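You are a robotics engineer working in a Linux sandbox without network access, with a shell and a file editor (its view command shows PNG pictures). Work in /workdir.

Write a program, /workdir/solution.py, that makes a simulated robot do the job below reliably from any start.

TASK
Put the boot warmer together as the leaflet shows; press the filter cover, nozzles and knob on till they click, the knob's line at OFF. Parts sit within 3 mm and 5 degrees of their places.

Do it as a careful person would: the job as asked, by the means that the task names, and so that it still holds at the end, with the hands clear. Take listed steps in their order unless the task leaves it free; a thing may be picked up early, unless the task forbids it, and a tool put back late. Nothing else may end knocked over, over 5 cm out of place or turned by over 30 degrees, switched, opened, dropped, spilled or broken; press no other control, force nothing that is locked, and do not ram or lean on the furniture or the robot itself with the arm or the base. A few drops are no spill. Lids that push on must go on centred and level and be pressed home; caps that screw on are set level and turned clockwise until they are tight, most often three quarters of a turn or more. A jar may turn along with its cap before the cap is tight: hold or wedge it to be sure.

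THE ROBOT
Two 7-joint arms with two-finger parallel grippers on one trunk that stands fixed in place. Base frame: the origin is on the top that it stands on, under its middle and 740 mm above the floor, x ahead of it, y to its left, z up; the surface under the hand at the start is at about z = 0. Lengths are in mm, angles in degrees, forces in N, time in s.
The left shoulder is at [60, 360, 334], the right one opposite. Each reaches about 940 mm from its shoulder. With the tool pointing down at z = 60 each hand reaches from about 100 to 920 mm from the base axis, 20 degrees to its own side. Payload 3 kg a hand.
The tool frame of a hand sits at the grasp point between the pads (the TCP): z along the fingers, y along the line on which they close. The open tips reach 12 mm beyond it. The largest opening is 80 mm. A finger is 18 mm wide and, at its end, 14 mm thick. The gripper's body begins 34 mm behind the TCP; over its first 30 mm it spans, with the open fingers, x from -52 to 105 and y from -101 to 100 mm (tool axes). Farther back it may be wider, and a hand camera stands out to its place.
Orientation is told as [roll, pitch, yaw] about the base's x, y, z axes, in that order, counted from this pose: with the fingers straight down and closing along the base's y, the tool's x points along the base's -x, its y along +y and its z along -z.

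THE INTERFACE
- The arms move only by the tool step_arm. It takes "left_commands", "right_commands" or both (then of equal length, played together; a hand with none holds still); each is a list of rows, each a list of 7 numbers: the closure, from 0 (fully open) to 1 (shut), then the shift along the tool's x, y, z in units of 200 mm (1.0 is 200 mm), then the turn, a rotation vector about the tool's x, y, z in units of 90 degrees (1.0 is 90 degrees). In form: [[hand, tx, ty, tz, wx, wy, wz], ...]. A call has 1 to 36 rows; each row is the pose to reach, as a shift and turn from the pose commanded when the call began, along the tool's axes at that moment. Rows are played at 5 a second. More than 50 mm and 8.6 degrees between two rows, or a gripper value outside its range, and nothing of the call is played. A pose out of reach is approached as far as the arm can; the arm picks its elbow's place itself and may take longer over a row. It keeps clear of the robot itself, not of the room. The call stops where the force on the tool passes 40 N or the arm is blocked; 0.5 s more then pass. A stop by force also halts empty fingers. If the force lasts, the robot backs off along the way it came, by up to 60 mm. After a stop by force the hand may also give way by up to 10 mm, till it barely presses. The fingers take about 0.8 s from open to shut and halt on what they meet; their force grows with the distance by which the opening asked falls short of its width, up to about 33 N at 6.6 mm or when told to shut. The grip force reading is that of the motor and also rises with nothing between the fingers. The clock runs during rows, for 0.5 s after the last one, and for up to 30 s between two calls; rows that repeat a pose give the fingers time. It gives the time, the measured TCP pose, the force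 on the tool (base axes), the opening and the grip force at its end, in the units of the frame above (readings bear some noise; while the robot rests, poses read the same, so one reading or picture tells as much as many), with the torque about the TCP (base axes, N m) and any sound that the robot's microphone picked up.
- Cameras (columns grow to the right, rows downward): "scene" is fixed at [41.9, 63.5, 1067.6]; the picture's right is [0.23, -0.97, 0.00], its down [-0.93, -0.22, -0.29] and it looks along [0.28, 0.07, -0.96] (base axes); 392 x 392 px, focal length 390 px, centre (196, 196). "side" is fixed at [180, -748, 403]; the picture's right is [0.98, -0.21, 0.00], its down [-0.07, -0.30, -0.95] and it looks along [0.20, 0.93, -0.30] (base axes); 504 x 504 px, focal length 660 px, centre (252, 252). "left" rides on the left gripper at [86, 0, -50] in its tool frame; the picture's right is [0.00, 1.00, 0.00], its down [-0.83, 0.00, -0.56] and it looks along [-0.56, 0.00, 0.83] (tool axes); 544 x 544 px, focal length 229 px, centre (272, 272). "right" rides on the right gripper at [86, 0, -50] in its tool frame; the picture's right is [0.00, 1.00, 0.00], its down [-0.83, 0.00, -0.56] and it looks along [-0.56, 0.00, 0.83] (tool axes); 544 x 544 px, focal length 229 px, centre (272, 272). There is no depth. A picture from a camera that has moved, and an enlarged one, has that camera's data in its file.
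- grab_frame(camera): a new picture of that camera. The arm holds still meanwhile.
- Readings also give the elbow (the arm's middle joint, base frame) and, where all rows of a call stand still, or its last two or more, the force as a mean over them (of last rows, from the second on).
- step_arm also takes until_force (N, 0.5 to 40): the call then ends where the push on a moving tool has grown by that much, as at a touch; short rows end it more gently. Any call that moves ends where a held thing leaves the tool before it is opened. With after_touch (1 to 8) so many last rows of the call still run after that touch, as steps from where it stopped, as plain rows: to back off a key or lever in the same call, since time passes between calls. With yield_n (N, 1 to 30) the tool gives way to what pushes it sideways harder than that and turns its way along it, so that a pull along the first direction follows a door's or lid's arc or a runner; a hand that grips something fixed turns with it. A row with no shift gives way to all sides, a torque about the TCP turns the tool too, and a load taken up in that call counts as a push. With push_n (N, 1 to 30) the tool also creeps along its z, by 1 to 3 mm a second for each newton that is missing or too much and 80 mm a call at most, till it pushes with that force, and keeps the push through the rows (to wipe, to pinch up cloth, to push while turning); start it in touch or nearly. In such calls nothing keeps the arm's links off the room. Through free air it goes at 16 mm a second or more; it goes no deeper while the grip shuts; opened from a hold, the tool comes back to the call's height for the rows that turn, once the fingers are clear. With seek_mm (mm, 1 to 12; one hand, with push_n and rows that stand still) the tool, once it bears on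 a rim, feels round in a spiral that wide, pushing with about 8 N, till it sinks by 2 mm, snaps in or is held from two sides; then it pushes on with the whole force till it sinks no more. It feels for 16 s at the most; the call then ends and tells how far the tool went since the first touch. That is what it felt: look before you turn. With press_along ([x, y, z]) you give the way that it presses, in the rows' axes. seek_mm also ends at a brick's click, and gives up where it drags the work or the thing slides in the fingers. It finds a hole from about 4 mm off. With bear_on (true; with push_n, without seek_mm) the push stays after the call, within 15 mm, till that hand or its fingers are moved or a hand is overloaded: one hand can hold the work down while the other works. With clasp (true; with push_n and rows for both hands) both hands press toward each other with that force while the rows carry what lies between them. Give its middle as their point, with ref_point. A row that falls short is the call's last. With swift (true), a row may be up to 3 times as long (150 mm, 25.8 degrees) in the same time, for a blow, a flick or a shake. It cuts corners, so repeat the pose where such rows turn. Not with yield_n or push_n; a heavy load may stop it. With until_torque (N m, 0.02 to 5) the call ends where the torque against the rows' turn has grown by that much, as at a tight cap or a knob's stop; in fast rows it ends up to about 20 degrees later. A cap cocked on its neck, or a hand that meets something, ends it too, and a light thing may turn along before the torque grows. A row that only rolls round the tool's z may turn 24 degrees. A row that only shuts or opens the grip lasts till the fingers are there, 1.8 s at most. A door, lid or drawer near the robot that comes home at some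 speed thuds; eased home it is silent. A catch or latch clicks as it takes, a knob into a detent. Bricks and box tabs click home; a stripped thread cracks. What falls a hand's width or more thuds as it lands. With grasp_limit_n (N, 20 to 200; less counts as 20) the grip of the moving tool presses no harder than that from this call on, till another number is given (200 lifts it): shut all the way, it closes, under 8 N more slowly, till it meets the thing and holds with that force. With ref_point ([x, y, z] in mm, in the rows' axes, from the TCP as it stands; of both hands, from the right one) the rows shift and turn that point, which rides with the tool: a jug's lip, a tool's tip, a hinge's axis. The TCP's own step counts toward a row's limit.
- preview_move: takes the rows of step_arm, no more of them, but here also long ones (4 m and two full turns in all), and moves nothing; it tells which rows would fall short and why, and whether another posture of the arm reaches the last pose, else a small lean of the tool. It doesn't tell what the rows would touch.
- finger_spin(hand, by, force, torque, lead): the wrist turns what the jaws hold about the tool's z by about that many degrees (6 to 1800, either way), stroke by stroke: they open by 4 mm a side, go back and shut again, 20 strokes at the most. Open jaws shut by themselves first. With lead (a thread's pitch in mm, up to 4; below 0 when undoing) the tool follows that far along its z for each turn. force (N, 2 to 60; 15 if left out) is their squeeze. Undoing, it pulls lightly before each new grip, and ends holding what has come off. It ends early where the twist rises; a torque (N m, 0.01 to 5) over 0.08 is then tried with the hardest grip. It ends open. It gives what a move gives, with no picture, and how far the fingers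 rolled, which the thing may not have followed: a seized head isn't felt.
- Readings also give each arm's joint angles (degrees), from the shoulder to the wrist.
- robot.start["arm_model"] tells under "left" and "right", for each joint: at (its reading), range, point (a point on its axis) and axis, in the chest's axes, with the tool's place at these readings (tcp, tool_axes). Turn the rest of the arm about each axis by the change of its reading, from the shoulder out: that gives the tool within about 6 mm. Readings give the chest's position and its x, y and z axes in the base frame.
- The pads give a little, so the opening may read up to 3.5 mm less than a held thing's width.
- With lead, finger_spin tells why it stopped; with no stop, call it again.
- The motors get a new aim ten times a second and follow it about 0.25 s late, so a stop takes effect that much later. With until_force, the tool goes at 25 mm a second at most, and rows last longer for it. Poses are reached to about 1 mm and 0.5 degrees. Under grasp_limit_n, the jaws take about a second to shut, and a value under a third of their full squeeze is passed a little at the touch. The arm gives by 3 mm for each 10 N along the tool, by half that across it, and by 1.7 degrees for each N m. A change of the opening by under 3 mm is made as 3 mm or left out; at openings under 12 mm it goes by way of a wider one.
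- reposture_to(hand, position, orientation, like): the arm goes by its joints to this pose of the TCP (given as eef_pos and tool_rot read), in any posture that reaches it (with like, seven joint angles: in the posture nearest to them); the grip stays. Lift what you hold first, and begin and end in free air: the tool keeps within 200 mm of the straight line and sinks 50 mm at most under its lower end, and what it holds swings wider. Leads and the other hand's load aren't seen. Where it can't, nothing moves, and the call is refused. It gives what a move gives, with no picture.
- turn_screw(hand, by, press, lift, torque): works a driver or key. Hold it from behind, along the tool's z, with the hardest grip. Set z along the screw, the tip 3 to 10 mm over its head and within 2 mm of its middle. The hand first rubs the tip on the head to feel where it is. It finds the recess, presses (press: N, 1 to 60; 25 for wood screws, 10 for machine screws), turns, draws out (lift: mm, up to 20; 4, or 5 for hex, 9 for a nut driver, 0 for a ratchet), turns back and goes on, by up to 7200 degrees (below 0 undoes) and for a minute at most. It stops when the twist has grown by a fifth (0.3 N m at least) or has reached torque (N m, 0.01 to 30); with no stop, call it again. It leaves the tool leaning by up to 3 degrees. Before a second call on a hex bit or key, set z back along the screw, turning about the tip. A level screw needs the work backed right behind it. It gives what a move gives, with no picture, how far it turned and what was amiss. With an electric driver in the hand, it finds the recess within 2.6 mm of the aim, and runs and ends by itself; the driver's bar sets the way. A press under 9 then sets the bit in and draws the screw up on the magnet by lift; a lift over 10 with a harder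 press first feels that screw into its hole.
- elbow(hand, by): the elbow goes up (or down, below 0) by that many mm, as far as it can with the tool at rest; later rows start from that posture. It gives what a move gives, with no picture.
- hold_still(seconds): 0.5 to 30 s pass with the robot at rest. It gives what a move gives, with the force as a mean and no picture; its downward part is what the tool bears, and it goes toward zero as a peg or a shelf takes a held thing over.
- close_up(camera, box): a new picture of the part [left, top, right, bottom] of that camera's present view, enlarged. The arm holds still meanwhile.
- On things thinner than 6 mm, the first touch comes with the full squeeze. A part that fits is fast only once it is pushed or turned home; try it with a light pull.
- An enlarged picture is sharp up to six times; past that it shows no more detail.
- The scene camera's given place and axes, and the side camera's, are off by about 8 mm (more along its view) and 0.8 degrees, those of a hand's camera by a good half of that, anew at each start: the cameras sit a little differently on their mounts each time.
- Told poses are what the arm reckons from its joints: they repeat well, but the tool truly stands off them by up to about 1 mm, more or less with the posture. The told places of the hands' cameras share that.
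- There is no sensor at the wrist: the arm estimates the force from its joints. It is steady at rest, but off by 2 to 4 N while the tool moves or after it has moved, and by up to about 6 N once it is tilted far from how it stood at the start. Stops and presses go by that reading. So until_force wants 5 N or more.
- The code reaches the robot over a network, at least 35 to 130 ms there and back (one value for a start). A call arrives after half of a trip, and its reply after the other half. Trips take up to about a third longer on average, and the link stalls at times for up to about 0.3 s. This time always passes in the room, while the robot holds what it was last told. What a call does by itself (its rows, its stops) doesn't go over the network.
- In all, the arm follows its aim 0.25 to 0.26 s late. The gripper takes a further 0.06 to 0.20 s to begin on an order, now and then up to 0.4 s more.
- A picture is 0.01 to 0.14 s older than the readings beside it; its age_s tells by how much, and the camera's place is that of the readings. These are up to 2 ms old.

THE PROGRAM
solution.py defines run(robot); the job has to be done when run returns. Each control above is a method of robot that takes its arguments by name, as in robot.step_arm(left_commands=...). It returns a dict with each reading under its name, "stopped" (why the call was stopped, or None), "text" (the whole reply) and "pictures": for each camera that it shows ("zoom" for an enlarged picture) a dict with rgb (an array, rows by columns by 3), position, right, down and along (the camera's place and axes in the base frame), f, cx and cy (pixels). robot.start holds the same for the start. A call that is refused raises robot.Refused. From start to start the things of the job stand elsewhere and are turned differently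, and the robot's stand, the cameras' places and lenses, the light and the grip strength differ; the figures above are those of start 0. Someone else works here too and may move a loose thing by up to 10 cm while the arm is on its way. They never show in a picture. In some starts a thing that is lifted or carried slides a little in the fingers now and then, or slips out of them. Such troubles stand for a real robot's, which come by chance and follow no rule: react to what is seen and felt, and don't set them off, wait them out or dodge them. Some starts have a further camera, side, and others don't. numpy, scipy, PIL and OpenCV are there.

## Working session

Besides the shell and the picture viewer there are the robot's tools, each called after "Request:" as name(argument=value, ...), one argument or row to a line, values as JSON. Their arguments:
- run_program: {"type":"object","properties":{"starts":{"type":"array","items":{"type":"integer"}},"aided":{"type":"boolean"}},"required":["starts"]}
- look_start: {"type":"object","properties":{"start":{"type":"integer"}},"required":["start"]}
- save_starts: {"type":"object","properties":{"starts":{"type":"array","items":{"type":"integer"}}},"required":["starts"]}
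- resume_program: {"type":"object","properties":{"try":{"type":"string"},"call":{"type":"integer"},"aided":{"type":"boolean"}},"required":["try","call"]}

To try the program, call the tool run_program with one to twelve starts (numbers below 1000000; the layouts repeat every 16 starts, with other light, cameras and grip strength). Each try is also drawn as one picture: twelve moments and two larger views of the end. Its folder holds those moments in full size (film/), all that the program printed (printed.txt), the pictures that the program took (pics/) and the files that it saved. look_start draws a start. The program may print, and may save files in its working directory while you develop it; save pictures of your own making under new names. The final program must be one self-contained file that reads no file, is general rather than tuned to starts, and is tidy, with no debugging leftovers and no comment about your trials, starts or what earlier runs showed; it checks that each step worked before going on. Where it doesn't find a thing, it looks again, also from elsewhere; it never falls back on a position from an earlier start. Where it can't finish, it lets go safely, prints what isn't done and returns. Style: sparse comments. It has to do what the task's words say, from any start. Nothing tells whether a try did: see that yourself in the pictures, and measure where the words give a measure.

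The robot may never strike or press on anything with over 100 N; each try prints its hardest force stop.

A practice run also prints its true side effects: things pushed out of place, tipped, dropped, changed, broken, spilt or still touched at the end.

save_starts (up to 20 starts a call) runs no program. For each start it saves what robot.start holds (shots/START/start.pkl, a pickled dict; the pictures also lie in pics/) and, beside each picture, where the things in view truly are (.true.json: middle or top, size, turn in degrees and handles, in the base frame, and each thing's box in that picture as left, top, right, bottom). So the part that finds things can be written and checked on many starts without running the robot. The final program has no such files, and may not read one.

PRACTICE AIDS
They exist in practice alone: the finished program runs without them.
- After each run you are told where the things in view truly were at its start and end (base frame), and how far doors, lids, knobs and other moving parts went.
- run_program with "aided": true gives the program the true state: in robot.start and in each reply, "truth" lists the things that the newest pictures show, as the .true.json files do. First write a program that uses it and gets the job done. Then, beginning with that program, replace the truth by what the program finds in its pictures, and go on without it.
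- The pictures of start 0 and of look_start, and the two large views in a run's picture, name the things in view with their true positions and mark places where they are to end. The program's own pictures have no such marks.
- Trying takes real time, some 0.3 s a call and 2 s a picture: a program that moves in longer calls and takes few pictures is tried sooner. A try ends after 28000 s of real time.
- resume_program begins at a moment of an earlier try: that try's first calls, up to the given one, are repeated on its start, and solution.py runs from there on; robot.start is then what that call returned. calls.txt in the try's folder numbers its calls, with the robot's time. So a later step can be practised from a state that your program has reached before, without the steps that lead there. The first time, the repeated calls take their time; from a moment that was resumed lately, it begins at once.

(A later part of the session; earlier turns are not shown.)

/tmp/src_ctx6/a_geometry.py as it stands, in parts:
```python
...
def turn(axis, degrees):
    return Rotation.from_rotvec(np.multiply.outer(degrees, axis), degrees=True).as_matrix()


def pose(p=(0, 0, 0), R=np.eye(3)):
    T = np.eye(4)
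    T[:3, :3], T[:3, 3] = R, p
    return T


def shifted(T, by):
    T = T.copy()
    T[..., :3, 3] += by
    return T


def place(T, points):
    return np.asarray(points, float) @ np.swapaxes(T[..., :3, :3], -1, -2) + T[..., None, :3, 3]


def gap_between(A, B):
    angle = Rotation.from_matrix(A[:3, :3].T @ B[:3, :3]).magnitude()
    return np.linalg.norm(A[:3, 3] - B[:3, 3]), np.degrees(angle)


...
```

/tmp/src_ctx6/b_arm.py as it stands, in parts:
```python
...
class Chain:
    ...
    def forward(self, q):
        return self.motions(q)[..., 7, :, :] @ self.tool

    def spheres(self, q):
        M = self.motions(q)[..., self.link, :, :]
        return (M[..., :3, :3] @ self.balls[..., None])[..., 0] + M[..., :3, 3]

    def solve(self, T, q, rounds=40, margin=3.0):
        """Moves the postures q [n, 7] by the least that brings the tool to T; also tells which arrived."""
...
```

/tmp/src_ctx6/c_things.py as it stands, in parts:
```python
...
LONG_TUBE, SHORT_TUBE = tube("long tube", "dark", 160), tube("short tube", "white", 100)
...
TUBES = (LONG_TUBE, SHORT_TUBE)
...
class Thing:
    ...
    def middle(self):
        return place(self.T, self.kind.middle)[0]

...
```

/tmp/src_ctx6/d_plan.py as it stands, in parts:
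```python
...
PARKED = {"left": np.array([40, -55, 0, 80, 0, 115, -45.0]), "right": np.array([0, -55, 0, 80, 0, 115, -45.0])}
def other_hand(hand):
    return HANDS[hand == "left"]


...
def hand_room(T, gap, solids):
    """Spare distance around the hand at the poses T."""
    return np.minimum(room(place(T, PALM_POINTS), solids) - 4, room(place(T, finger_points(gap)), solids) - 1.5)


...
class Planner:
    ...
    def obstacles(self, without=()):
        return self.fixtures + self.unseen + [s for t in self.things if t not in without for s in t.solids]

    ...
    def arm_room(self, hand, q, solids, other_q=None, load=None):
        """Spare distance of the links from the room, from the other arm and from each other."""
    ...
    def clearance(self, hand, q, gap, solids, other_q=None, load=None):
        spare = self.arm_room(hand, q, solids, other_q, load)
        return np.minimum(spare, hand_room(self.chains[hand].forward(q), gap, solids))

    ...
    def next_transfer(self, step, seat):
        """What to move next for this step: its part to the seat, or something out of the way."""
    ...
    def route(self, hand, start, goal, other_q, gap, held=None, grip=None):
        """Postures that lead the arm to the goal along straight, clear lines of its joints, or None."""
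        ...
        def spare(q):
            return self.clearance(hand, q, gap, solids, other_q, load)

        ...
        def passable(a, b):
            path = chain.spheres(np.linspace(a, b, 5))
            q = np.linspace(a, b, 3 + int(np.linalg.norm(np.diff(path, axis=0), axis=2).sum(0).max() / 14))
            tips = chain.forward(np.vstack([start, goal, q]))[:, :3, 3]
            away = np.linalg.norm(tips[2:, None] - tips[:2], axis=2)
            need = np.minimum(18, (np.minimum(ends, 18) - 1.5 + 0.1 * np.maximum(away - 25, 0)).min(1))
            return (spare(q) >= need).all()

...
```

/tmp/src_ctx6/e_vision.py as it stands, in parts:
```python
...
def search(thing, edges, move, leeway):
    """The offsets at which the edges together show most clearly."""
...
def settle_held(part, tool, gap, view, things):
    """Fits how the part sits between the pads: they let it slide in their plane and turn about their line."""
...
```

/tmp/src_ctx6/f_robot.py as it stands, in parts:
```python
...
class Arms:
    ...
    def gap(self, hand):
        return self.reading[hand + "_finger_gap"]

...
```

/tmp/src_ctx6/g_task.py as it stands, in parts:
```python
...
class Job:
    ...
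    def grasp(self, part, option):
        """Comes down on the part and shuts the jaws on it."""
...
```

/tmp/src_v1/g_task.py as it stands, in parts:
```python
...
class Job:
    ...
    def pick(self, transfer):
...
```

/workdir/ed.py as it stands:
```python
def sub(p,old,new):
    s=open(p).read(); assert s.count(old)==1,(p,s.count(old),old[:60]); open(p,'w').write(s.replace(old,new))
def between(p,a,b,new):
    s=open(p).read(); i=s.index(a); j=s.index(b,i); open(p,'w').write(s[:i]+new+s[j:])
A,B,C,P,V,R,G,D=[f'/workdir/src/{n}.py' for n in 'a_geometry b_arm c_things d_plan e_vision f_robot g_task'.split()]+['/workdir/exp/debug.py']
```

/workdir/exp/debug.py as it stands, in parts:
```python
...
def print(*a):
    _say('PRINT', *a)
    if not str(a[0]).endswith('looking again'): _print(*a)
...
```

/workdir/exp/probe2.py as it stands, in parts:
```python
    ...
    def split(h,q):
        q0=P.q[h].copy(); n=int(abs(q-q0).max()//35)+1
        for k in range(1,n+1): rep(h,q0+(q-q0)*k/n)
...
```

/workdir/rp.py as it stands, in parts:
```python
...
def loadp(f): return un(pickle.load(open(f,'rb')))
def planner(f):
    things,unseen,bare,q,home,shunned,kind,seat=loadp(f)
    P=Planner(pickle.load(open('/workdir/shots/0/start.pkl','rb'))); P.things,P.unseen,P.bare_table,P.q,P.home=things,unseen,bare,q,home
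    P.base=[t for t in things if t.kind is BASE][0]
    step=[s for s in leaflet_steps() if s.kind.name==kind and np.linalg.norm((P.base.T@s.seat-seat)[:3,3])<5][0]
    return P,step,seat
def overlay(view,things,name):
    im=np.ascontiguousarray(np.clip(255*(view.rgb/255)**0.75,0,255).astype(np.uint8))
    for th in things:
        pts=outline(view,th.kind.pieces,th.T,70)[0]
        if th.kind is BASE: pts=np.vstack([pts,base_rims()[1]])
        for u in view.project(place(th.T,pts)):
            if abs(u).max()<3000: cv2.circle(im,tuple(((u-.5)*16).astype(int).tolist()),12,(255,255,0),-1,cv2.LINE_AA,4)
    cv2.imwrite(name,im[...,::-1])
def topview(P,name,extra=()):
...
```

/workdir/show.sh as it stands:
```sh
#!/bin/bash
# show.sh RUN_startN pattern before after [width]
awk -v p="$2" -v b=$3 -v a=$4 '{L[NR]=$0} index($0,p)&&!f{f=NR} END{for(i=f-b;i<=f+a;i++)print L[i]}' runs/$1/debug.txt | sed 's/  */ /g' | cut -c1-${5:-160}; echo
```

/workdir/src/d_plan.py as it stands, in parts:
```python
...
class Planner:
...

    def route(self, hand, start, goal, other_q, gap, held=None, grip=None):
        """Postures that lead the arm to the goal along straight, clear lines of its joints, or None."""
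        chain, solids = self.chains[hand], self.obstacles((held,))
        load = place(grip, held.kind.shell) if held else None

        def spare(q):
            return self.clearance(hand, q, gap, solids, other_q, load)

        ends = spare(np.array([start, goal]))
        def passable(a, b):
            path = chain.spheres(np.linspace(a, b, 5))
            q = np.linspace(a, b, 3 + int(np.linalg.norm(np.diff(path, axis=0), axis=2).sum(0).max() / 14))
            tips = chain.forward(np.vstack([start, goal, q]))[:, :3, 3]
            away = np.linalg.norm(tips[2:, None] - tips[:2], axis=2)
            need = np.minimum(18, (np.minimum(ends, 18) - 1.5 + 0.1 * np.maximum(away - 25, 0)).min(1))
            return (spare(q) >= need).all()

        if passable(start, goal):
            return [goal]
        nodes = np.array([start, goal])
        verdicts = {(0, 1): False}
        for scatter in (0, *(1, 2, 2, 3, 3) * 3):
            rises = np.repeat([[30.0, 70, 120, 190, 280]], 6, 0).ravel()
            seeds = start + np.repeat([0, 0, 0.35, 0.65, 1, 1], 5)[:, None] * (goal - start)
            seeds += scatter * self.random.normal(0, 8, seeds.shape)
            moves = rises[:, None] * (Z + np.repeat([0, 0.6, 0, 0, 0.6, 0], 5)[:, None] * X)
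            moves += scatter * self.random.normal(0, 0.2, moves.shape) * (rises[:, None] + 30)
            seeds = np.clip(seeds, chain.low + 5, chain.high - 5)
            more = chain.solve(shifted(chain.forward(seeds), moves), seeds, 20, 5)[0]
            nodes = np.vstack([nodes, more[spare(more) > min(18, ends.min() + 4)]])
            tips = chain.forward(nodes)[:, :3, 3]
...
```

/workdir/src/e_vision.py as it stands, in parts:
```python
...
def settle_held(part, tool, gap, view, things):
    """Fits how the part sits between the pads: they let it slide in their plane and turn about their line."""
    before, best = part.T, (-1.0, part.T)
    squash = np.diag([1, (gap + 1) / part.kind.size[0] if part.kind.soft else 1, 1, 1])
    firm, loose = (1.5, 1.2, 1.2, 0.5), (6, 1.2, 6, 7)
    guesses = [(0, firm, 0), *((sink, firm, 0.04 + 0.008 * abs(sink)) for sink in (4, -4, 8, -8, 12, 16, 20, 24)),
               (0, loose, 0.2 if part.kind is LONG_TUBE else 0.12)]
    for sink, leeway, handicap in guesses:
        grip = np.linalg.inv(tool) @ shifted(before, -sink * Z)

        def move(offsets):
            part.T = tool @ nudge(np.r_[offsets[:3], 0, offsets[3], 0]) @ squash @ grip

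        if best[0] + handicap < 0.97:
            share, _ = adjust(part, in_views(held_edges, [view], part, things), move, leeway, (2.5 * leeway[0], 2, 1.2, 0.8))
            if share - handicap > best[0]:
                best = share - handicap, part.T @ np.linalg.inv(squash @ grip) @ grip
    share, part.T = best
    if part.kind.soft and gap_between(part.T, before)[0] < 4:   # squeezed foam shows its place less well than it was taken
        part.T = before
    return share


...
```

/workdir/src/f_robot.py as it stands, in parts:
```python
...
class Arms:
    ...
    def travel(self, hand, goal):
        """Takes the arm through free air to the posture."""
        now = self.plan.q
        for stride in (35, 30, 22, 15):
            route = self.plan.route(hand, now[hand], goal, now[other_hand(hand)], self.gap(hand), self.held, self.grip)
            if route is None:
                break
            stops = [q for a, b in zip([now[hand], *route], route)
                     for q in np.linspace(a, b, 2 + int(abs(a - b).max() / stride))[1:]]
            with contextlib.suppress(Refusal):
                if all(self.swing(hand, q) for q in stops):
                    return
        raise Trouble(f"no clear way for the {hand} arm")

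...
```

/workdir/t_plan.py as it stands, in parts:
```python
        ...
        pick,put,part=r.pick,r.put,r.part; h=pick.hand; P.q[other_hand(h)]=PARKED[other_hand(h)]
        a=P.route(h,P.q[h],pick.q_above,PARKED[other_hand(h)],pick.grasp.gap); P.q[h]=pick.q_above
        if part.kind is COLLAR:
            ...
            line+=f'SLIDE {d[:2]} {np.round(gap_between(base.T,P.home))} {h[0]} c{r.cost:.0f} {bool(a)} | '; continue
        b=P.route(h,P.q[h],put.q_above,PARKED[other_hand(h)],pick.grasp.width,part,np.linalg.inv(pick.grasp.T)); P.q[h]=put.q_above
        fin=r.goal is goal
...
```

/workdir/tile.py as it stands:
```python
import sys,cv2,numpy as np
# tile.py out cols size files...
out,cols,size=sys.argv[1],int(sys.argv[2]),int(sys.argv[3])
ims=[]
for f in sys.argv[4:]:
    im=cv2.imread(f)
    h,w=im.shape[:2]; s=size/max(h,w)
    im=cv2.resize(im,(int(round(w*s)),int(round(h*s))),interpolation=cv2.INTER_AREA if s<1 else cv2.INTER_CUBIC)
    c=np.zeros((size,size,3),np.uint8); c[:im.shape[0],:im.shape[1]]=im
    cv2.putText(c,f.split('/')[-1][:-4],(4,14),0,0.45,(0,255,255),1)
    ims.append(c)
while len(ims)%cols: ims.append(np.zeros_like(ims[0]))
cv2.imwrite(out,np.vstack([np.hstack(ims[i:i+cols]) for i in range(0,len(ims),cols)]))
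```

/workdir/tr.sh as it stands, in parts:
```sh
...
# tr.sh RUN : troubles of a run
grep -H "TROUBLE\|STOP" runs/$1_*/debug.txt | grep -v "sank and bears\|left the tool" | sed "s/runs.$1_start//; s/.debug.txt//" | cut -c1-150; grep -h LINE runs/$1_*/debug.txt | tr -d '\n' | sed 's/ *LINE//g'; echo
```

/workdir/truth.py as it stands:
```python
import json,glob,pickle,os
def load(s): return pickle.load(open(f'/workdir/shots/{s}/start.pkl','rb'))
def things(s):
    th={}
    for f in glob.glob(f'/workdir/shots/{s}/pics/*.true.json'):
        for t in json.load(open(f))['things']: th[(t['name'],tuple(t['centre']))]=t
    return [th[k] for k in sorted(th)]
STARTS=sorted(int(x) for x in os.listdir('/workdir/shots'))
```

```bash
cd /workdir && export OMP_NUM_THREADS=1 && cat dev.py && grep -n "==\|TROUBLE" runs/034_start31/debug.txt | cut -c1-150 | head -14; cat > /tmp/r31.py <<'E'
import sys; sys.path.insert(0,'/workdir')
from rp import *
P,step,seat=planner('/workdir/runs/034_start31/p058.pkl')
t=P.next_transfer(step,seat); h=t.pick.hand
print(h,t.pick.q_above,t.pick.cost,P.q)
P.q[other_hand(h)]=PARKED[other_hand(h)]
print(P.clearance(h,np.array([P.q[h],t.pick.q_above]),t.pick.grasp.gap,P.obstacles()))
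for i in range(3):
    t0=time.time(); r=P.route(h,P.q[h],t.pick.q_above,PARKED[other_hand(h)],t.pick.grasp.gap); print(r and [x.round() for x in r],time.time()-t0)
topview(P,'/tmp/t.png')
E
python3 /tmp/r31.py
```

```text
import glob,sys,time
from truth import *
exec(compile(''.join(open(f).read() for f in sorted(glob.glob('/workdir/src/*.py'))),'src','exec'))
np.set_printoptions(precision=1,suppress=True,linewidth=200)
RED_GEAR = turned('small gear', 'red', [(16, 0), (16, 10), (6, 20)]); YELLOW_GEAR = turned('large gear', 'yellow', [(24, 0), (24, 10)], [(7, 10), (7, 46)])
NAMES={k.name:k for k in (FILTER,COVER,KNOB,NOZZLE,LONG_TUBE,SHORT_TUBE,CARTRIDGE,BASE,BOARD,LEAFLET,RED_GEAR,YELLOW_GEAR)}
def true_things(s):
    out=[]; seen=[]
    for ss in STARTS:
        if ss%16!=s%16: continue
        for t in things(ss):
            if t['name'] not in NAMES or any(n==t['name'] and np.linalg.norm(np.subtract(c,t['centre']))<9 for n,c in seen): continue
            seen.append((t['name'],t['centre']))
            k=NAMES[t['name']]; c=np.array(t['centre']); R=turn(Z,t['yaw'])
            if t['tilt']==90: R=R@turn(Y,90); T=pose(c-R@k.middle,R)
            elif k is LEAFLET: T=pose([*(c-R@[0,96,0])[:2],0],R)
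            elif k is BASE: T=pose([*(c-R@[0,1.5,0])[:2],0],R)
            else: T=pose([*c[:2],t['foot_top_z'][0]],R)
            out.append(Thing(k,T))
    return out
8:== #58 air filter air filter [116.  146.6  12. ] FIT right tilt 0 z 28 cost 15 4 s
10:TROUBLE #59 no clear way for the right arm
16:== #111 air filter air filter [116.2 146.5  12. ] FIT right tilt 0 z 28 cost 15 4 s
18:TROUBLE #112 no clear way for the right arm
24:== #164 air filter air filter [116.1 146.6  12. ] FIT right tilt 0 z 28 cost 15 3 s
26:TROUBLE #165 no clear way for the right arm
32:== #217 air filter air filter [116.1 146.6  12. ] FIT right tilt 0 z 28 cost 15 3 s
34:TROUBLE #218 no clear way for the right arm
40:== #271 air filter air filter [116.  146.6  12. ] FIT right tilt 0 z 28 cost 15 3 s
67:== #306 filter cover filter cover [218.3 -16.1  14. ] FIT right tilt 0 z 21 cost 4 0 s
95:== #332 charcoal cartridge charcoal cartridge [164.1  64.1  21. ] FIT right tilt 0 z 44 cost 13 1 s
121:== #364 charcoal cartridge charcoal cartridge [568.4 340.1  21. ] FIT left tilt -15 z 35 cost 20 1 s
146:== #401 timer knob timer knob [136.9 -69.4  10. ] FIT left tilt 0 z 23 cost 5 1 s
185:== #434 long tube long tube [204.4 134.2  80. ] FIT right tilt 0 z 144 cost 2 3 s
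right [ 27.4  34.2  52.4 131.8 -48.9  36.2 102.2] 8.816498343520133 {'left': array([ 40.5, -54.9,   0.2,  79.9,  -0.4, 115.2, -44.5]), 'right': array([ 78.8, -35.3, -22.1, 154. ,   4.7,  68.4,  59.4])}
[54.   3.5]
None 21.93476629257202
None 23.903340816497803
None 23.769524097442627
```

```bash
cd /workdir && export OMP_NUM_THREADS=1 && cat >> /tmp/r31.py <<'E'
E
sed -i 's/^for i in range(3):/for i in range(0):/' /tmp/r31.py; cat >> /tmp/r31.py <<'E'
ch=P.chains[h]; q=t.pick.q_above
for name,d in (('up',Z),('x',X),('-y',-Y),('upx',Z+0.6*X),('up-y',Z-0.6*Y)):
    qs=np.array([ch.solve(shifted(ch.forward(q),k*d),[q],20)[0][0] for k in (0,15,30,50,70,100,150,200,280)])
    print(name,P.arm_room(h,qs,P.obstacles()),hand_room(ch.forward(qs),t.pick.grasp.gap,P.obstacles()),P.arm_room(h,qs,[]))
print(ch.forward(q)); print(ch.spheres(q)[ch.link>=3][:20])
E
python3 /tmp/r31.py
```

```text
right [ 27.4  34.2  52.4 131.8 -48.9  36.2 102.2] 8.816498343520133 {'left': array([ 40.5, -54.9,   0.2,  79.9,  -0.4, 115.2, -44.5]), 'right': array([ 78.8, -35.3, -22.1, 154. ,   4.7,  68.4,  59.4])}
[54.   3.5]
up [  3.5   0.5  -2.6  -6.7 -10.9 -16.7 -24.1 -26.7 -22.8] [11.  11.  11.  16.2 32.8 56.  56.  56.  56. ] [ 6.7  7.6  9.9 14.  14.1  9.6  7.8  7.2 39.5]
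x [ 3.5 11.4 17.  15.7 11.8 11.4 26.3 54.  54. ] [ 11.   -3.9 -16.9 -18.  -15.4 -16.4 -13.5 -17.8 -10.7] [ 6.7 11.4 17.  26.4 37.6 54.  54.  54.  54. ]
-y [ 3.5  3.6  3.7  3.7  4.8 15.9 34.  15.5  0.8] [ 11.   13.1  17.2  19.5  -0.5 -15.  -11.5   5.2  55.4] [ 6.7 21.3 35.9 54.  54.  54.  51.1 15.5  0.8]
upx [ 3.5  7.4 11.4 16.8 22.5 31.8 50.  54.  54. ] [11.   2.  -6.8  9.6 15.5  9.3 56.  56.  56. ] [ 6.7 10.1 15.3 24.9 37.1 50.2 54.  54.  54. ]
up-y [  3.5   0.1  -3.7 -10.1 -18.5 -34.1  -6.2  18.9  34. ] [ 11.   11.4  14.1  21.2  32.5  14.5 -12.3 -17.5   3.2] [ 6.7 16.2 27.  41.2 50.3 54.  54.  54.  54. ]
[[ -1.   -0.3  -0.  116. ]
 [ -0.3   1.    0.  146.5]
 [ -0.    0.   -1.   82.5]
 [  0.    0.    0.    1. ]]
[[ 272.2 -214.2  542.8]
 [ 224.7 -201.   567.3]
 [ 177.3 -187.8  591.8]
 [ 193.  -291.   554.2]
 [ 208.8 -246.   560.8]
 [ 224.7 -201.   567.3]
 [ 224.7 -201.   567.3]
 [ 231.  -145.2  549.4]
 [ 237.3  -89.4  531.5]
 [ 231.9  -78.9  515.4]
 [ 223.1  -61.9  489.2]
 [ 214.3  -44.8  463. ]
 [ 153.2  -46.3  426.7]
 [ 138.5  -33.9  402.5]
 [ 123.7  -21.6  378.3]
 [ 108.9   -9.3  354.1]
 [  94.1    3.1  329.9]
 [ 151.8   65.9  289.5]
 [ 117.5   48.3  289.5]
 [  83.3   30.7  289.5]]
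```

View /tmp/t.png

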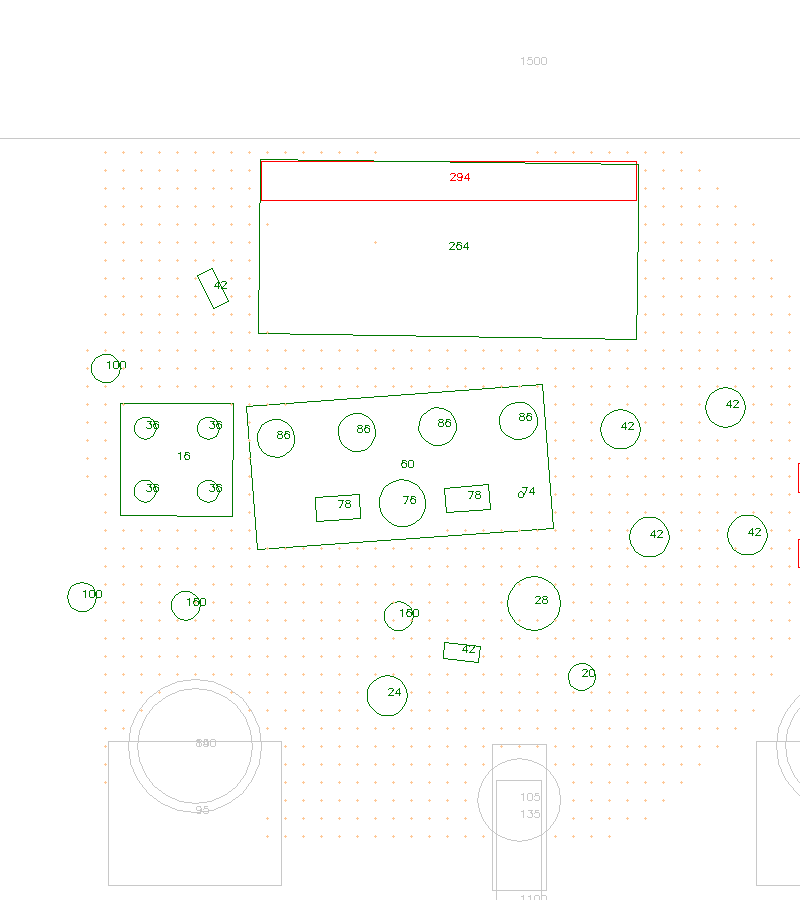

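```bash
cd /workdir && export OMP_NUM_THREADS=1 && python3 - <<'E'
from ed import *
sub(P,'''        if passable(start, goal):
            return [goal]
        nodes = np.array([start, goal])
        verdicts = {(0, 1): False}
        for scatter in (0, *(1, 2, 2, 3, 3) * 3):
''','''        def way_out(q):
            for _ in range(14):
                tips = shifted(np.tile(chain.forward(q), (40, 1, 1)), self.random.normal(0, 10, (40, 3)))
                tips[:, :3, :3] = tips[:, :3, :3] @ turn(Z, self.random.normal(0, 4, 40))
                trials = chain.solve(tips, q + self.random.normal(0, 3, (40, 7)), 3, 5)[0]
                q = trials[(np.minimum(spare(trials), 24) + 0.15 * tips[:, 2, 3]).argmax()]
                yield q

        if passable(start, goal):
            return [goal]
        nodes = np.array([start, goal])
        verdicts = {(0, 1): False}
        for scatter in (0, *(1, 2, 2, 3, 3) * 3):
            if scatter == 2:
                nodes = np.vstack([nodes, *way_out(nodes[ends.argmin()])])
''')
E
sed -i 's/^for i in range(0):/for i in range(4):/' /tmp/r31.py; python3 /tmp/r31.py | head -8
```

```text
right [ 27.4  34.2  52.4 131.8 -48.9  36.2 102.2] 8.816498343520133 {'left': array([ 40.5, -54.9,   0.2,  79.9,  -0.4, 115.2, -44.5]), 'right': array([ 78.8, -35.3, -22.1, 154. ,   4.7,  68.4,  59.4])}
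[54.   3.5]
None 32.74391198158264
None 32.956528425216675
None 34.804041147232056
None 32.60124635696411
up [  3.5   0.5  -2.6  -6.7 -10.9 -16.7 -24.1 -26.7 -22.8] [11.  11.  11.  16.2 32.8 56.  56.  56.  56. ] [ 6.7  7.6  9.9 14.  14.1  9.6  7.8  7.2 39.5]
x [ 3.5 11.4 17.  15.7 11.8 11.4 26.3 54.  54. ] [ 11.   -3.9 -16.9 -18.  -15.4 -16.4 -13.5 -17.8 -10.7] [ 6.7 11.4 17.  26.4 37.6 54.  54.  54.  54. ]
```

```bash
cd /workdir && export OMP_NUM_THREADS=1 && sed -i 's/^for i in range(4):/for i in range(0):/' /tmp/r31.py; cat >> /tmp/r31.py <<'E'
sol=P.obstacles(); spare=lambda q:P.clearance(h,q,t.pick.grasp.gap,sol); q=t.pick.q_above; p0=ch.forward(q)[:3,3]
for _ in range(16):
    tips = shifted(np.tile(ch.forward(q), (40, 1, 1)), P.random.normal(0, 10, (40, 3)))
    tips[:, :3, :3] = tips[:, :3, :3] @ turn(Z, P.random.normal(0, 4, 40))
    trials = ch.solve(tips, q + P.random.normal(0, 3, (40, 7)), 3, 5)[0]
    n = trials[(np.minimum(spare(trials), 24) + 0.15 * tips[:, 2, 3]).argmax()]
    print(ch.forward(n)[:3,3],spare(np.linspace(q,n,5)),round(2+0.1*max(np.linalg.norm(ch.forward(n)[:3,3]-p0)-25,0),1),n); q=n
print(spare(np.linspace(P.q[h],q,20)))
E
python3 /tmp/r31.py | tail -17
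```

```text
[117.  141.1  86.1] [3.5 4.3 5.  5.8 6.6] 2.0 [ 24.   34.9  55.5 132.6 -50.9  37.4 106.7]
[121.7 146.6 103.8] [6.6 7.4 7.9 6.5 5.3] 2.0 [ 19.7  35.9  60.5 131.7 -51.   41.  102.1]
[116.4 143.9  99.2] [5.3 6.5 7.8 9.  9.9] 2.0 [ 18.6  38.   61.8 131.9 -54.2  42.  103.3]
[119.8 129.6  98.2] [ 9.9  9.4  9.2  9.6 10.2] 2.0 [ 15.2  38.   63.8 134.4 -56.   41.8 106.6]
[118.8 117.1 112.3] [10.2 10.9 11.6 12.3 13.1] 3.7 [  9.1  38.5  69.7 136.8 -57.   44.1 101.8]
[114.  114.4 109.3] [13.1 14.6 15.9 16.7 17.2] 3.7 [  7.4  42.8  71.9 136.8 -61.7  47.2 103. ]
[117.5  96.  112.3] [17.2 17.8 18.2 18.6 18.9] 5.4 [  3.7  40.2  73.7 140.3 -60.6  45.3 107.8]
[140.6  85.7 137.5] [18.9 15.8 11.8 11.8 15.3] 8.1 [ -4.6  36.   79.8 142.4 -54.7  45.2 104.2]
[137.4  90.8 158.6] [15.3 20.3 22.7 23.4 24. ] 9.2 [ -7.3  36.8  84.6 141.5 -52.7  48.5 103.4]
[136.3 100.5 171.5] [24.  24.2 24.2 24.3 24.4] 9.7 [ -7.1  39.3  86.4 139.5 -53.2  52.1 103.3]
[137.6 104.2 192.2] [24.4 24.4 24.5 24.6 24.8] 11.4 [ -9.3  41.   90.3 138.3 -52.5  55.9 102.3]
[144.5 114.5 209.2] [24.8 26.2 27.6 29.1 30.7] 12.9 [ -9.2  43.4  91.9 135.4 -52.6  59.9  96.4]
[136.9 106.8 227.8] [30.7 29.1 27.6 26.1 24.6] 14.7 [-12.1  44.6  96.6 136.3 -51.8  62.7  97. ]
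[146.  111.1 244.9] [24.6 25.8 26.9 28.1 29.2] 16.4 [-13.4  43.9  98.4 134.6 -49.6  64.3  95.3]
[143.9 109.4 263.7] [29.2 28.  26.8 25.4 24. ] 18.2 [-15.8  42.1 101.8 134.2 -46.4  65.2  95.5]
[147.  110.7 281.7] [24.  24.3 24.6 24.8 25. ] 20.0 [-17.   42.1 104.1 132.8 -44.8  67.4  92.2]
[54.  54.  54.  54.  49.5 42.3 35.1 29.8 25.7 21.9 13.9  1.7  4.1 -0.1 -2.7 -2.9 -0.4  5.1 13.7 25. ]
```

```bash
cd /workdir && export OMP_NUM_THREADS=1 && python3 - <<'E'
from ed import *
s=open(P).read(); i=s.index('    def route(self')
s=s[:i]+'''
class Router:
    """Finds postures that lead an arm to the goal along straight, clear lines of its joints."""

    def __init__(self, plan, hand, goal, gap, held=None, grip=None):
        self.chain, self.random, self.ends = plan.chains[hand], plan.random, np.array([plan.q[hand], goal])
        self.spare = functools.partial(plan.clearance, hand, gap=gap, solids=plan.obstacles((held,)),
                                       other_q=plan.q[other_hand(hand)], load=place(grip, held.kind.shell) if held else None)
        self.end_room, self.end_tips = np.minimum(self.spare(self.ends), 18), self.chain.forward(self.ends)[:, :3, 3]

    def passable(self, a, b):
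        """Whether the line keeps clear; close to the route's ends it may be as tight as they are."""
        path = self.chain.spheres(np.linspace(a, b, 5))
        q = np.linspace(a, b, 3 + int(np.linalg.norm(np.diff(path, axis=0), axis=2).sum(0).max() / 14))
        away = np.linalg.norm(self.chain.forward(q)[:, None, :3, 3] - self.end_tips, axis=2)
        return (self.spare(q) >= np.minimum(18, (self.end_room - 1.5 + 0.1 * np.maximum(away - 25, 0)).min(1))).all()

    def trail(self, q):
        """Small steps from the posture toward more room, and upward."""
        steps = [q]
        while len(steps) < 16:
            tips = shifted(np.tile(self.chain.forward(steps[-1]), (40, 1, 1)), self.random.normal(0, 10, (40, 3)))
            tips[:, :3, :3] = tips[:, :3, :3] @ turn(Z, self.random.normal(0, 4, 40))
            trials = self.chain.solve(tips, steps[-1] + self.random.normal(0, 3, (40, 7)), 3, 5)[0]
            ranked = trials[np.argsort(-np.minimum(self.spare(trials), 24) - 0.15 * tips[:, 2, 3])]
            steps.append(next((trial for trial in ranked[:8] if self.passable(steps[-1], trial)), steps[-1]))
        return steps

    def detours(self, start, goal, scatter):
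        """Clear postures over the line from start to goal."""
        chain = self.chain
        rises = np.tile([30.0, 70, 120, 190, 280], 6)
        seeds = start + np.repeat([0, 0, 0.35, 0.65, 1, 1], 5)[:, None] * (goal - start)
        seeds = np.clip(seeds + scatter * self.random.normal(0, 8, seeds.shape), chain.low + 5, chain.high - 5)
        moves = rises[:, None] * (Z + np.repeat([0, 0.6, 0, 0, 0.6, 0], 5)[:, None] * X)
        moves += scatter * self.random.normal(0, 0.2, moves.shape) * (rises[:, None] + 30)
        q = chain.solve(shifted(chain.forward(seeds), moves), seeds, 20, 5)[0]
        return q[self.spare(q) > min(18, self.end_room.min() + 4)]

    def link(self, start, goal):
        """The shortest passable way through ever more detours, with its ends; None if there is none."""
        nodes, verdicts = np.array([start, goal]), {}
        for scatter in (0, 1, 2, 2, 3):
            nodes = np.vstack([nodes, self.detours(start, goal, scatter)])
            tips = self.chain.forward(nodes)[:, :3, 3]
            length = (20 + abs(nodes[:, None] - nodes).max(2) + np.linalg.norm(tips[:, None] - tips, axis=2) / 8
                      + (tips[:, None, 2] + tips[:, 2]) / 30)
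            for _ in range(120):
                for (i, j), good in verdicts.items():
                    if not good:
                        length[i, j] = length[j, i] = np.inf
                total, before = dijkstra(length, indices=1, return_predecessors=True)
                if np.isinf(total[0]):
                    break
                path = [0]
                while path[-1] != 1:
                    path.append(before[path[-1]])
                for edge in zip(path, path[1:]):
                    if edge not in verdicts:
                        verdicts[edge] = self.passable(*nodes[list(edge)])
                    if not verdicts[edge]:
                        break
                else:
                    return list(nodes[path])
        return None

    def shortened(self, path):
        kept = [0]
        while kept[-1] < len(path) - 1:
            farther = range(len(path) - 1, kept[-1] + 1, -1)
            kept.append(next((j for j in farther if self.passable(path[kept[-1]], path[j])), kept[-1] + 1))
        return [path[j] for j in kept]

    def route(self):
        """The postures from the present one to the goal, or None."""
        if path := list(self.ends) if self.passable(*self.ends) else self.link(*self.ends):
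            return path
        for _ in range(4):
            out, back = map(self.trail, self.ends)
            if middle := self.link(out[-1], back[-1]):
                return self.shortened(out + middle[1:-1] + back[::-1])
        return None


'''
open(P,'w').write(s)
sub(R,'''        now = self.plan.q
        for stride in (35, 30, 22, 15):
            route = self.plan.route(hand, now[hand], goal, now[other_hand(hand)], self.gap(hand), self.held, self.grip)
            if route is None:
                break
            stops = [q for a, b in zip([now[hand], *route], route)
''','''        for stride in (35, 30, 22, 15):
            route = Router(self.plan, hand, goal, self.gap(hand), self.held, self.grip).route()
            if route is None:
                break
            stops = [q for a, b in zip(route, route[1:])
''')
sub('t_plan.py','a=P.route(h,P.q[h],pick.q_above,PARKED[other_hand(h)],pick.grasp.gap)','a=Router(P,h,pick.q_above,pick.grasp.gap).route()')
sub('t_plan.py','b=P.route(h,P.q[h],put.q_above,PARKED[other_hand(h)],pick.grasp.width,part,np.linalg.inv(pick.grasp.T))','b=Router(P,h,put.q_above,pick.grasp.width,part,np.linalg.inv(pick.grasp.T)).route()')
E
cat > /tmp/r31.py <<'E'
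import sys; sys.path.insert(0,'/workdir')
from rp import *
P,step,seat=planner('/workdir/runs/034_start31/p058.pkl')
t=P.next_transfer(step,seat); h=t.pick.hand
P.q[other_hand(h)]=PARKED[other_hand(h)]
for i in range(4):
    t0=time.time(); r=Router(P,h,t.pick.q_above,t.pick.grasp.gap).route(); print(r and [x.round() for x in r],time.time()-t0)
E
python3 /tmp/r31.py
```

```text
[array([ 79., -35., -22., 154.,   5.,  68.,  59.]), array([ 93., -24., -30.,  84.,   7., 124.,  79.]), array([-20.,  56., 111., 128., -51.,  84.,  99.]), array([ 27.,  34.,  52., 132., -49.,  36., 102.])] 6.274471759796143
[array([ 79., -35., -22., 154.,   5.,  68.,  59.]), array([ 64., -33.,  -5., 106.,  16., 116., 102.]), array([ -8.,  28.,  89., 131., -36.,  54.,  91.]), array([  7.,  33.,  69., 142., -54.,  38., 106.]), array([ 27.,  34.,  52., 132., -49.,  36., 102.])] 7.14745306968689
[array([ 79., -35., -22., 154.,   5.,  68.,  59.]), array([ 13.,  22.,  69., 115., -29., 104.,  75.]), array([ -3.,  66.,  96., 130., -67.,  79.,  83.]), array([ 19.,  38.,  58., 135., -58.,  38., 110.]), array([ 27.,  34.,  52., 132., -49.,  36., 102.])] 6.368060111999512
[array([ 79., -35., -22., 154.,   5.,  68.,  59.]), array([ 78., -31., -18., 100.,  10., 117.,  56.]), array([-21.,  48., 107., 128., -47.,  76.,  90.]), array([ 27.,  34.,  52., 132., -49.,  36., 102.])] 7.18902063369751
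```

```bash
cd /workdir && export OMP_NUM_THREADS=1 && python3 - <<'E'
from ed import *
sub(V,'''    guesses = [(0, firm, 0), *((sink, firm, 0.04 + 0.008 * abs(sink)) for sink in (4, -4, 8, -8, 12, 16, 20, 24)),
               (0, loose, 0.2 if part.kind is LONG_TUBE else 0.12)]
    for sink, leeway, handicap in guesses:
        grip = np.linalg.inv(tool) @ shifted(before, -sink * Z)
''','''    guesses = [(0, 0, firm, 0), *((sink, 0, firm, 0.04 + 0.008 * abs(sink)) for sink in (4, -4, 8, -8, 12, 16, 20, 24)),
               (0, 0, loose, 0.2 if part.kind is LONG_TUBE else 0.12)]
    if part.kind in TUBES:
        guesses += [(0, side * swing, loose, 0.22) for swing in range(8, 81, 8) for side in (-1, 1)]
    for sink, swing, leeway, handicap in guesses:
        grip = pose(R=turn(Y, swing)) @ np.linalg.inv(tool) @ shifted(before, -sink * Z)
''')
E
cat > t_held5.py <<'E'
from rp import *
import glob
for f in sorted(glob.glob('runs/03[34]_start*/v*settle_held_tube.pkl'))[int(sys.argv[1])::2]:
    name,part,(tool,gap,view,things),k=loadp(f); T0=part.T; t0=time.time()
    s=settle_held(part,tool,gap,view,things); ref=part.T
    if gap_between(ref,T0)[1]>2 or s<0.62: print(f[5:],part.kind.name,round(s,2),(ref-T0)[:3,3],round(gap_between(ref,T0)[1],1),round(time.time()-t0,1),flush=True)
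E
(python3 t_held5.py 0 > /tmp/a0 &  python3 t_held5.py 1 > /tmp/a1; wait); sort /tmp/a0 /tmp/a1
```

```text
033_start26/v447_settle_held_tube.pkl long tube 0.43 [ 0.1  0.3 -2.7] 5.3 2.2
033_start26/v453_settle_held_tube.pkl long tube 0.47 [  4.4   5.  -24.6] 0.5 2.1
034_start39/v370_settle_held_tube.pkl long tube 0.65 [ 10.4   0.2 -56.7] 22.7 2.2
034_start39/v378_settle_held_tube.pkl long tube 0.74 [-29.7  51.1  13.2] 22.3 2.1
034_start39/v382_settle_held_tube.pkl long tube 0.73 [-27.6  49.8  11.5] 21.9 2.3
034_start39/v385_settle_held_tube.pkl long tube 0.7 [-28.2  49.2  10.7] 21.6 2.0
```

```bash
cd /workdir && export OMP_NUM_THREADS=1 && cat > /tmp/e3.py <<'E'
import sys; sys.path.insert(0,'/workdir')
from rp import *
for i,f in enumerate(sys.argv[1:]):
    name,part,(tool,gap,view,things),k=loadp(f); s=settle_held(part,tool,gap,view,things); overlay(view,[part],f'/tmp/o{i}.jpg')
E
python3 /tmp/e3.py runs/033_start26/v447_settle_held_tube.pkl runs/033_start26/v453_settle_held_tube.pkl runs/034_start39/v370_settle_held_tube.pkl; python3 tile.py /tmp/t.png 3 500 /tmp/o[012].jpg; ./show.sh 033_start26 "@447" 8 22 170
```

```text
 @437 settle long tube -> [600.2 -59.9 0. ] by [-0. 0. 0.] [0. 0. 0.] [0.62, 276.0]
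 @438 settle long tube -> [600.2 -59.4 0. ] by [-0. 0.6 0. ] [0. 0. 0.] [0.91, 276.0]
 #439 t680.7 step l [600.1 -59.5 189.2] F [ 0.2 -0.4 0.8] gap 46.4 0.0 
 #440 t683.3 step l {'until_force': 10} [600.2 -58.9 144.2] F [-1.5 -0.2 0.9] gap 46.4 0.1 
 #441 t684.8 step l {'grasp_limit_n': 200} [600.2 -58.8 144.3] F [-1.5 -0.3 1.2] gap 31.4 41.8 
 #442 t686.6 step l [599.9 -59.8 199. ] F [0.6 1.9 1.6] gap 30.4 42.1 
 @443 settle_held long tube -> [599.7 -61.1 55.9] by [ 0.1 -0.8 1.2] [ 0.1 -0.1 0. ] 0.47
 #446 t693.1 step l [448. 445.7 252.2] F [ 2.6 2.4 10.4] gap 30.4 42.0 
 @447 settle_held long tube -> [450.5 446.4 106.5] by [ 0. 0.4 -2.7] [5.1 1.8 0.1] 0.48
 @448 settle_base warmer base -> [416.7 303.2 0. ] by [ 0.4 -3.5 0. ] [0. 0. 0.3] [0.63, 320.0]
 #449 t694.9 step l [443.2 456.2 249.1] F [-2.7 3.8 29.2] gap 30.7 42.0 
TROUBLE #449 the left hand did not arrive: it fell short
PRINT the left hand did not arrive: it fell short; looking again
 @453 settle_held long tube -> [603.7 -57.9 53.5] by [ 2.9 2.8 -0.5] [ 0.4 -0.4 0. ] 0.4
 #454 t704.4 step l [607.9 -50.5 166. ] F [0.3 2.7 3.2] gap 30.4 42.4 
 #455 t705.5 step l {'until_force': 6} [608. -50.4 166. ] F [1.2 1.9 1.3] gap 30.4 41.8 touch 
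 #456 t706.9 step l [607.4 -49.7 166.1] F [1.1 2.2 0.5] gap 46.4 0.1 
 #457 t708.2 step l [607.6 -49.7 220.8] F [ 0.1 1.8 -1.4] gap 46.4 0.0 
 @524 settle short tube -> [139.9 -81.8 0. ] by [ 0.6 -0.5 0. ] [0. 0. 0.] [1.0, 236.0]
 confirm short tube [139.9 -81.8 50. ] 0.86 True
STOCK #524 base(416,305,43) leaf(596,324,132) boar(379,581,8) nozz(350,-23,21) nozz(455,89,21) nozz(472,16,21) nozz(382,83,21) long(219,200,80) long(601,-60,80) shor(581,
== #524 long tube long tube [601.1 -60.1 80. ] FIT left tilt 0 z 144 cost 2 2 s
 #528 t812.4 step l [118.7 310.5 863.1] F [-0.1 2.8 2.4] gap 46.4 0.1 
 #532 t819.3 step l [601.4 -60.3 198.6] F [1.5 2. 0.9] gap 46.4 0.1 
 @533 settle long tube -> [600.1 -59.7 0. ] by [-1. 0.4 0. ] [0. 0. 0.] [0.62, 274.0]
 @534 settle long tube -> [600.2 -59.2 0. ] by [-0.8 0.9 0. ] [0. 0. 0.] [0.9, 274.0]
 #535 t820.6 step l [600.4 -59.3 188.6] F [0.9 1.9 0.5] gap 46.4 0.1 
 #536 t823.1 step l {'until_force': 10} [599.9 -59.6 144.5] F [1.7 2. 0.9] gap 46.4 0.0 
 #537 t824.7 step l {'grasp_limit_n': 200} [599.9 -59.6 144.6] F [1.7 2.1 1.1] gap 31.0 42.1 
 #538 t826.5 step l [599.7 -59. 199.7] F [ 1.2 1.1 -1.1] gap 31.0 42.3 
 @539 settle_held long tube -> [600.6 -59.1 55.5] by [ 0.6 -0.5 0.4] [ 0.3 -0.3 -0. ] 0.94
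```

View /tmp/t.png

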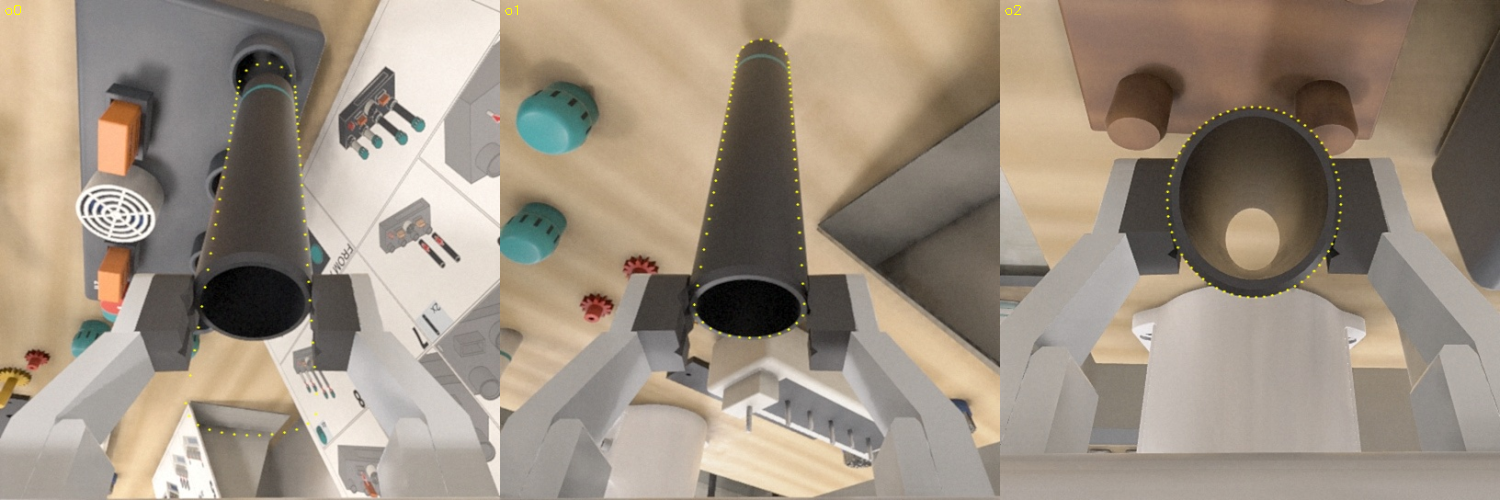

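```bash
cd /workdir && python3 - <<'E'
import glob,re
import numpy as np
for f in sorted(glob.glob('runs/03[1-4]*/debug.txt')):
    k=0; out=[]
    for l in open(f):
        if l.startswith('=='): k=0
        if 'settle_held' in l:
            k+=1
            v=np.array(re.search(r'by \[([^\]]*)\]',l).group(1).split(),float)
            if np.linalg.norm(v)>3.5 and k<=3: out.append(f"{l.split('settle_held')[1].split('->')[0].strip()}#{k}:{v[2]:.0f}")
        if 'TROUBLE' in l and 'slipped' in l: out.append('OUT '+l.split('the ')[1].split(' has')[0]+f'#{k}')
    print(f[5:16],out)
E
```

```text
033_start25 ['long tube#2:-0']
033_start26 ['long tube#3:-0']
033_start27 ['nozzle#2:-8']
033_start28 []
033_start29 []
033_start3/ []
033_start30 []
033_start4/ []
034_start31 []
034_start32 []
034_start33 ['OUT long tube#0', 'charcoal cartridge#1:-9', 'charcoal cartridge#2:8']
034_start34 []
034_start35 []
034_start36 ['charcoal cartridge#2:-4', 'long tube#3:-5']
034_start38 ['air filter#2:1']
034_start39 ['OUT charcoal cartridge#1']
```

```bash
cd /workdir && grep -H "TROUBLE\|left the tool" runs/03[1-4]*/debug.txt | sed 's/runs.//; s/.debug.txt//; s/  */ /g' | grep -v "no long tube\|no clear way" | cut -c1-220; ./show.sh 034_start39 "#178" 12 0 170
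```

```text
033_start26: #110 t169.0 step l {'until_force': 25} [456.5 346.2 79.1] F [ 4.5 -2.2 -0.6] gap 4.5 1.0 STOP stopped in row 3 (left hand): the held thing left the tool; the commanded pose is now the measured one 
033_start26:TROUBLE #115 the base is not where it was
033_start26:TROUBLE #449 the left hand did not arrive: it fell short
033_start27:TROUBLE #229 the nozzle seems to have been moved
033_start28:TROUBLE #276 reposture_to was refused: it found no way there; nothing moved
033_start29: #111 t167.2 step l [180.7 -6.3 76.6] F [-0.5 -0.7 -0.5] gap 39.6 0.1 STOP stopped in row 6 (left hand): the held thing left the tool; the commanded pose is now the measured one 
033_start29:TROUBLE #111 the left hand did not arrive: stopped in row 6 (left hand): the held thing left the tool; the commanded pose is now the measured one
033_start29:PRINT the left hand did not arrive: stopped in row 6 (left hand): the held thing left the tool; the commanded pose is now the measured one; looking again
033_start29:TROUBLE #180 the filter cover seems to have been moved
033_start29: #463 t699.8 step r [162.6 78.4 198.8] F [ 0. 1.2 -1.1] gap 5.8 0.0 STOP stopped in row 6 (right hand): the held thing left the tool; the commanded pose is now the measured one 
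033_start29:TROUBLE #463 the right hand did not arrive: stopped in row 6 (right hand): the held thing left the tool; the commanded pose is now the measured one
033_start29:PRINT the right hand did not arrive: stopped in row 6 (right hand): the held thing left the tool; the commanded pose is now the measured one; looking again
033_start3:TROUBLE #233 the knob's line is not at OFF
033_start30: #245 t328.8 step r [233.1 412.1 199.3] F [ 0.8 -0.2 0.3] gap 0.0 20.9 STOP stopped in row 5 (right hand): the held thing left the tool; the commanded pose is now the measured one 
033_start30:TROUBLE #245 the right hand did not arrive: stopped in row 5 (right hand): the held thing left the tool; the commanded pose is now the measured one
033_start30:PRINT the right hand did not arrive: stopped in row 5 (right hand): the held thing left the tool; the commanded pose is now the measured one; looking again
034_start33:TROUBLE #159 the long tube has slipped out of the hand
034_start38:TROUBLE #111 the air filter does not go home
034_start38:TROUBLE #176 no air filter can be found and reached
034_start38:TROUBLE #241 no air filter can be found and reached
034_start38:TROUBLE #306 no air filter can be found and reached
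034_start38:TROUBLE #371 no air filter can be found and reached
034_start38:TROUBLE #436 no air filter can be found and reached
034_start39:TROUBLE #178 the charcoal cartridge has slipped out of the hand
034_start39:TROUBLE #388 the long tube does not sit in its place
 #166 t246.3 step l [118.4 310.5 863.5] F [-0.1 0.6 0.3] gap 32.3 0.0 
 #170 t252.2 step l [252.3 426. 97.5] F [ 1.7 -0.3 1.1] gap 32.3 0.0 
 @171 settle_base warmer base -> [359. 109.3 0. ] by [ 1.9 -5.8 0. ] [0. 0. 0.] [0.54, 74.0]
 @171 settle charcoal cartridge -> [249.9 421.7 0. ] by [-0.6 0.3 0. ] [ 0. 0. -2.3] [0.94, 66.0]
 @171 settle long tube -> [244.1 383.5 32. ] by [-0.8 -0.7 0. ] [-0. -0. 0.2] [0.75, 180.0]
 @171 settle short tube -> [153.2 252.3 0. ] by [-0.5 -2. 0. ] [0. 0. 0.] [0.83, 192.0]
 @172 settle charcoal cartridge -> [249.8 421.7 0. ] by [-0.7 0.3 0. ] [ 0. 0. -2.8] [0.95, 66.0]
 #173 t253.8 step l [251.1 426.1 86.6] F [1.5 1.3 2.9] gap 32.3 0.0 
 #174 t256.3 step l {'until_force': 10} [251.4 426.5 41.8] F [ 0.8 -0.2 3. ] gap 32.3 0.0 
 #175 t257.8 step l {'grasp_limit_n': 200} [251.3 426.6 41.8] F [0.9 0. 3.1] gap 17.5 26.0 
 #176 t259.4 step l [251. 426.6 97. ] F [ 1.3 -0.1 0.2] gap 17.5 26.1 
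 @177 settle_held charcoal cartridge -> [248.4 422.7 54.6] by [-0.6 0.8 -0.7] [ 0.1 -0. -0. ] 0.95
TROUBLE #178 the charcoal cartridge has slipped out of the hand
```

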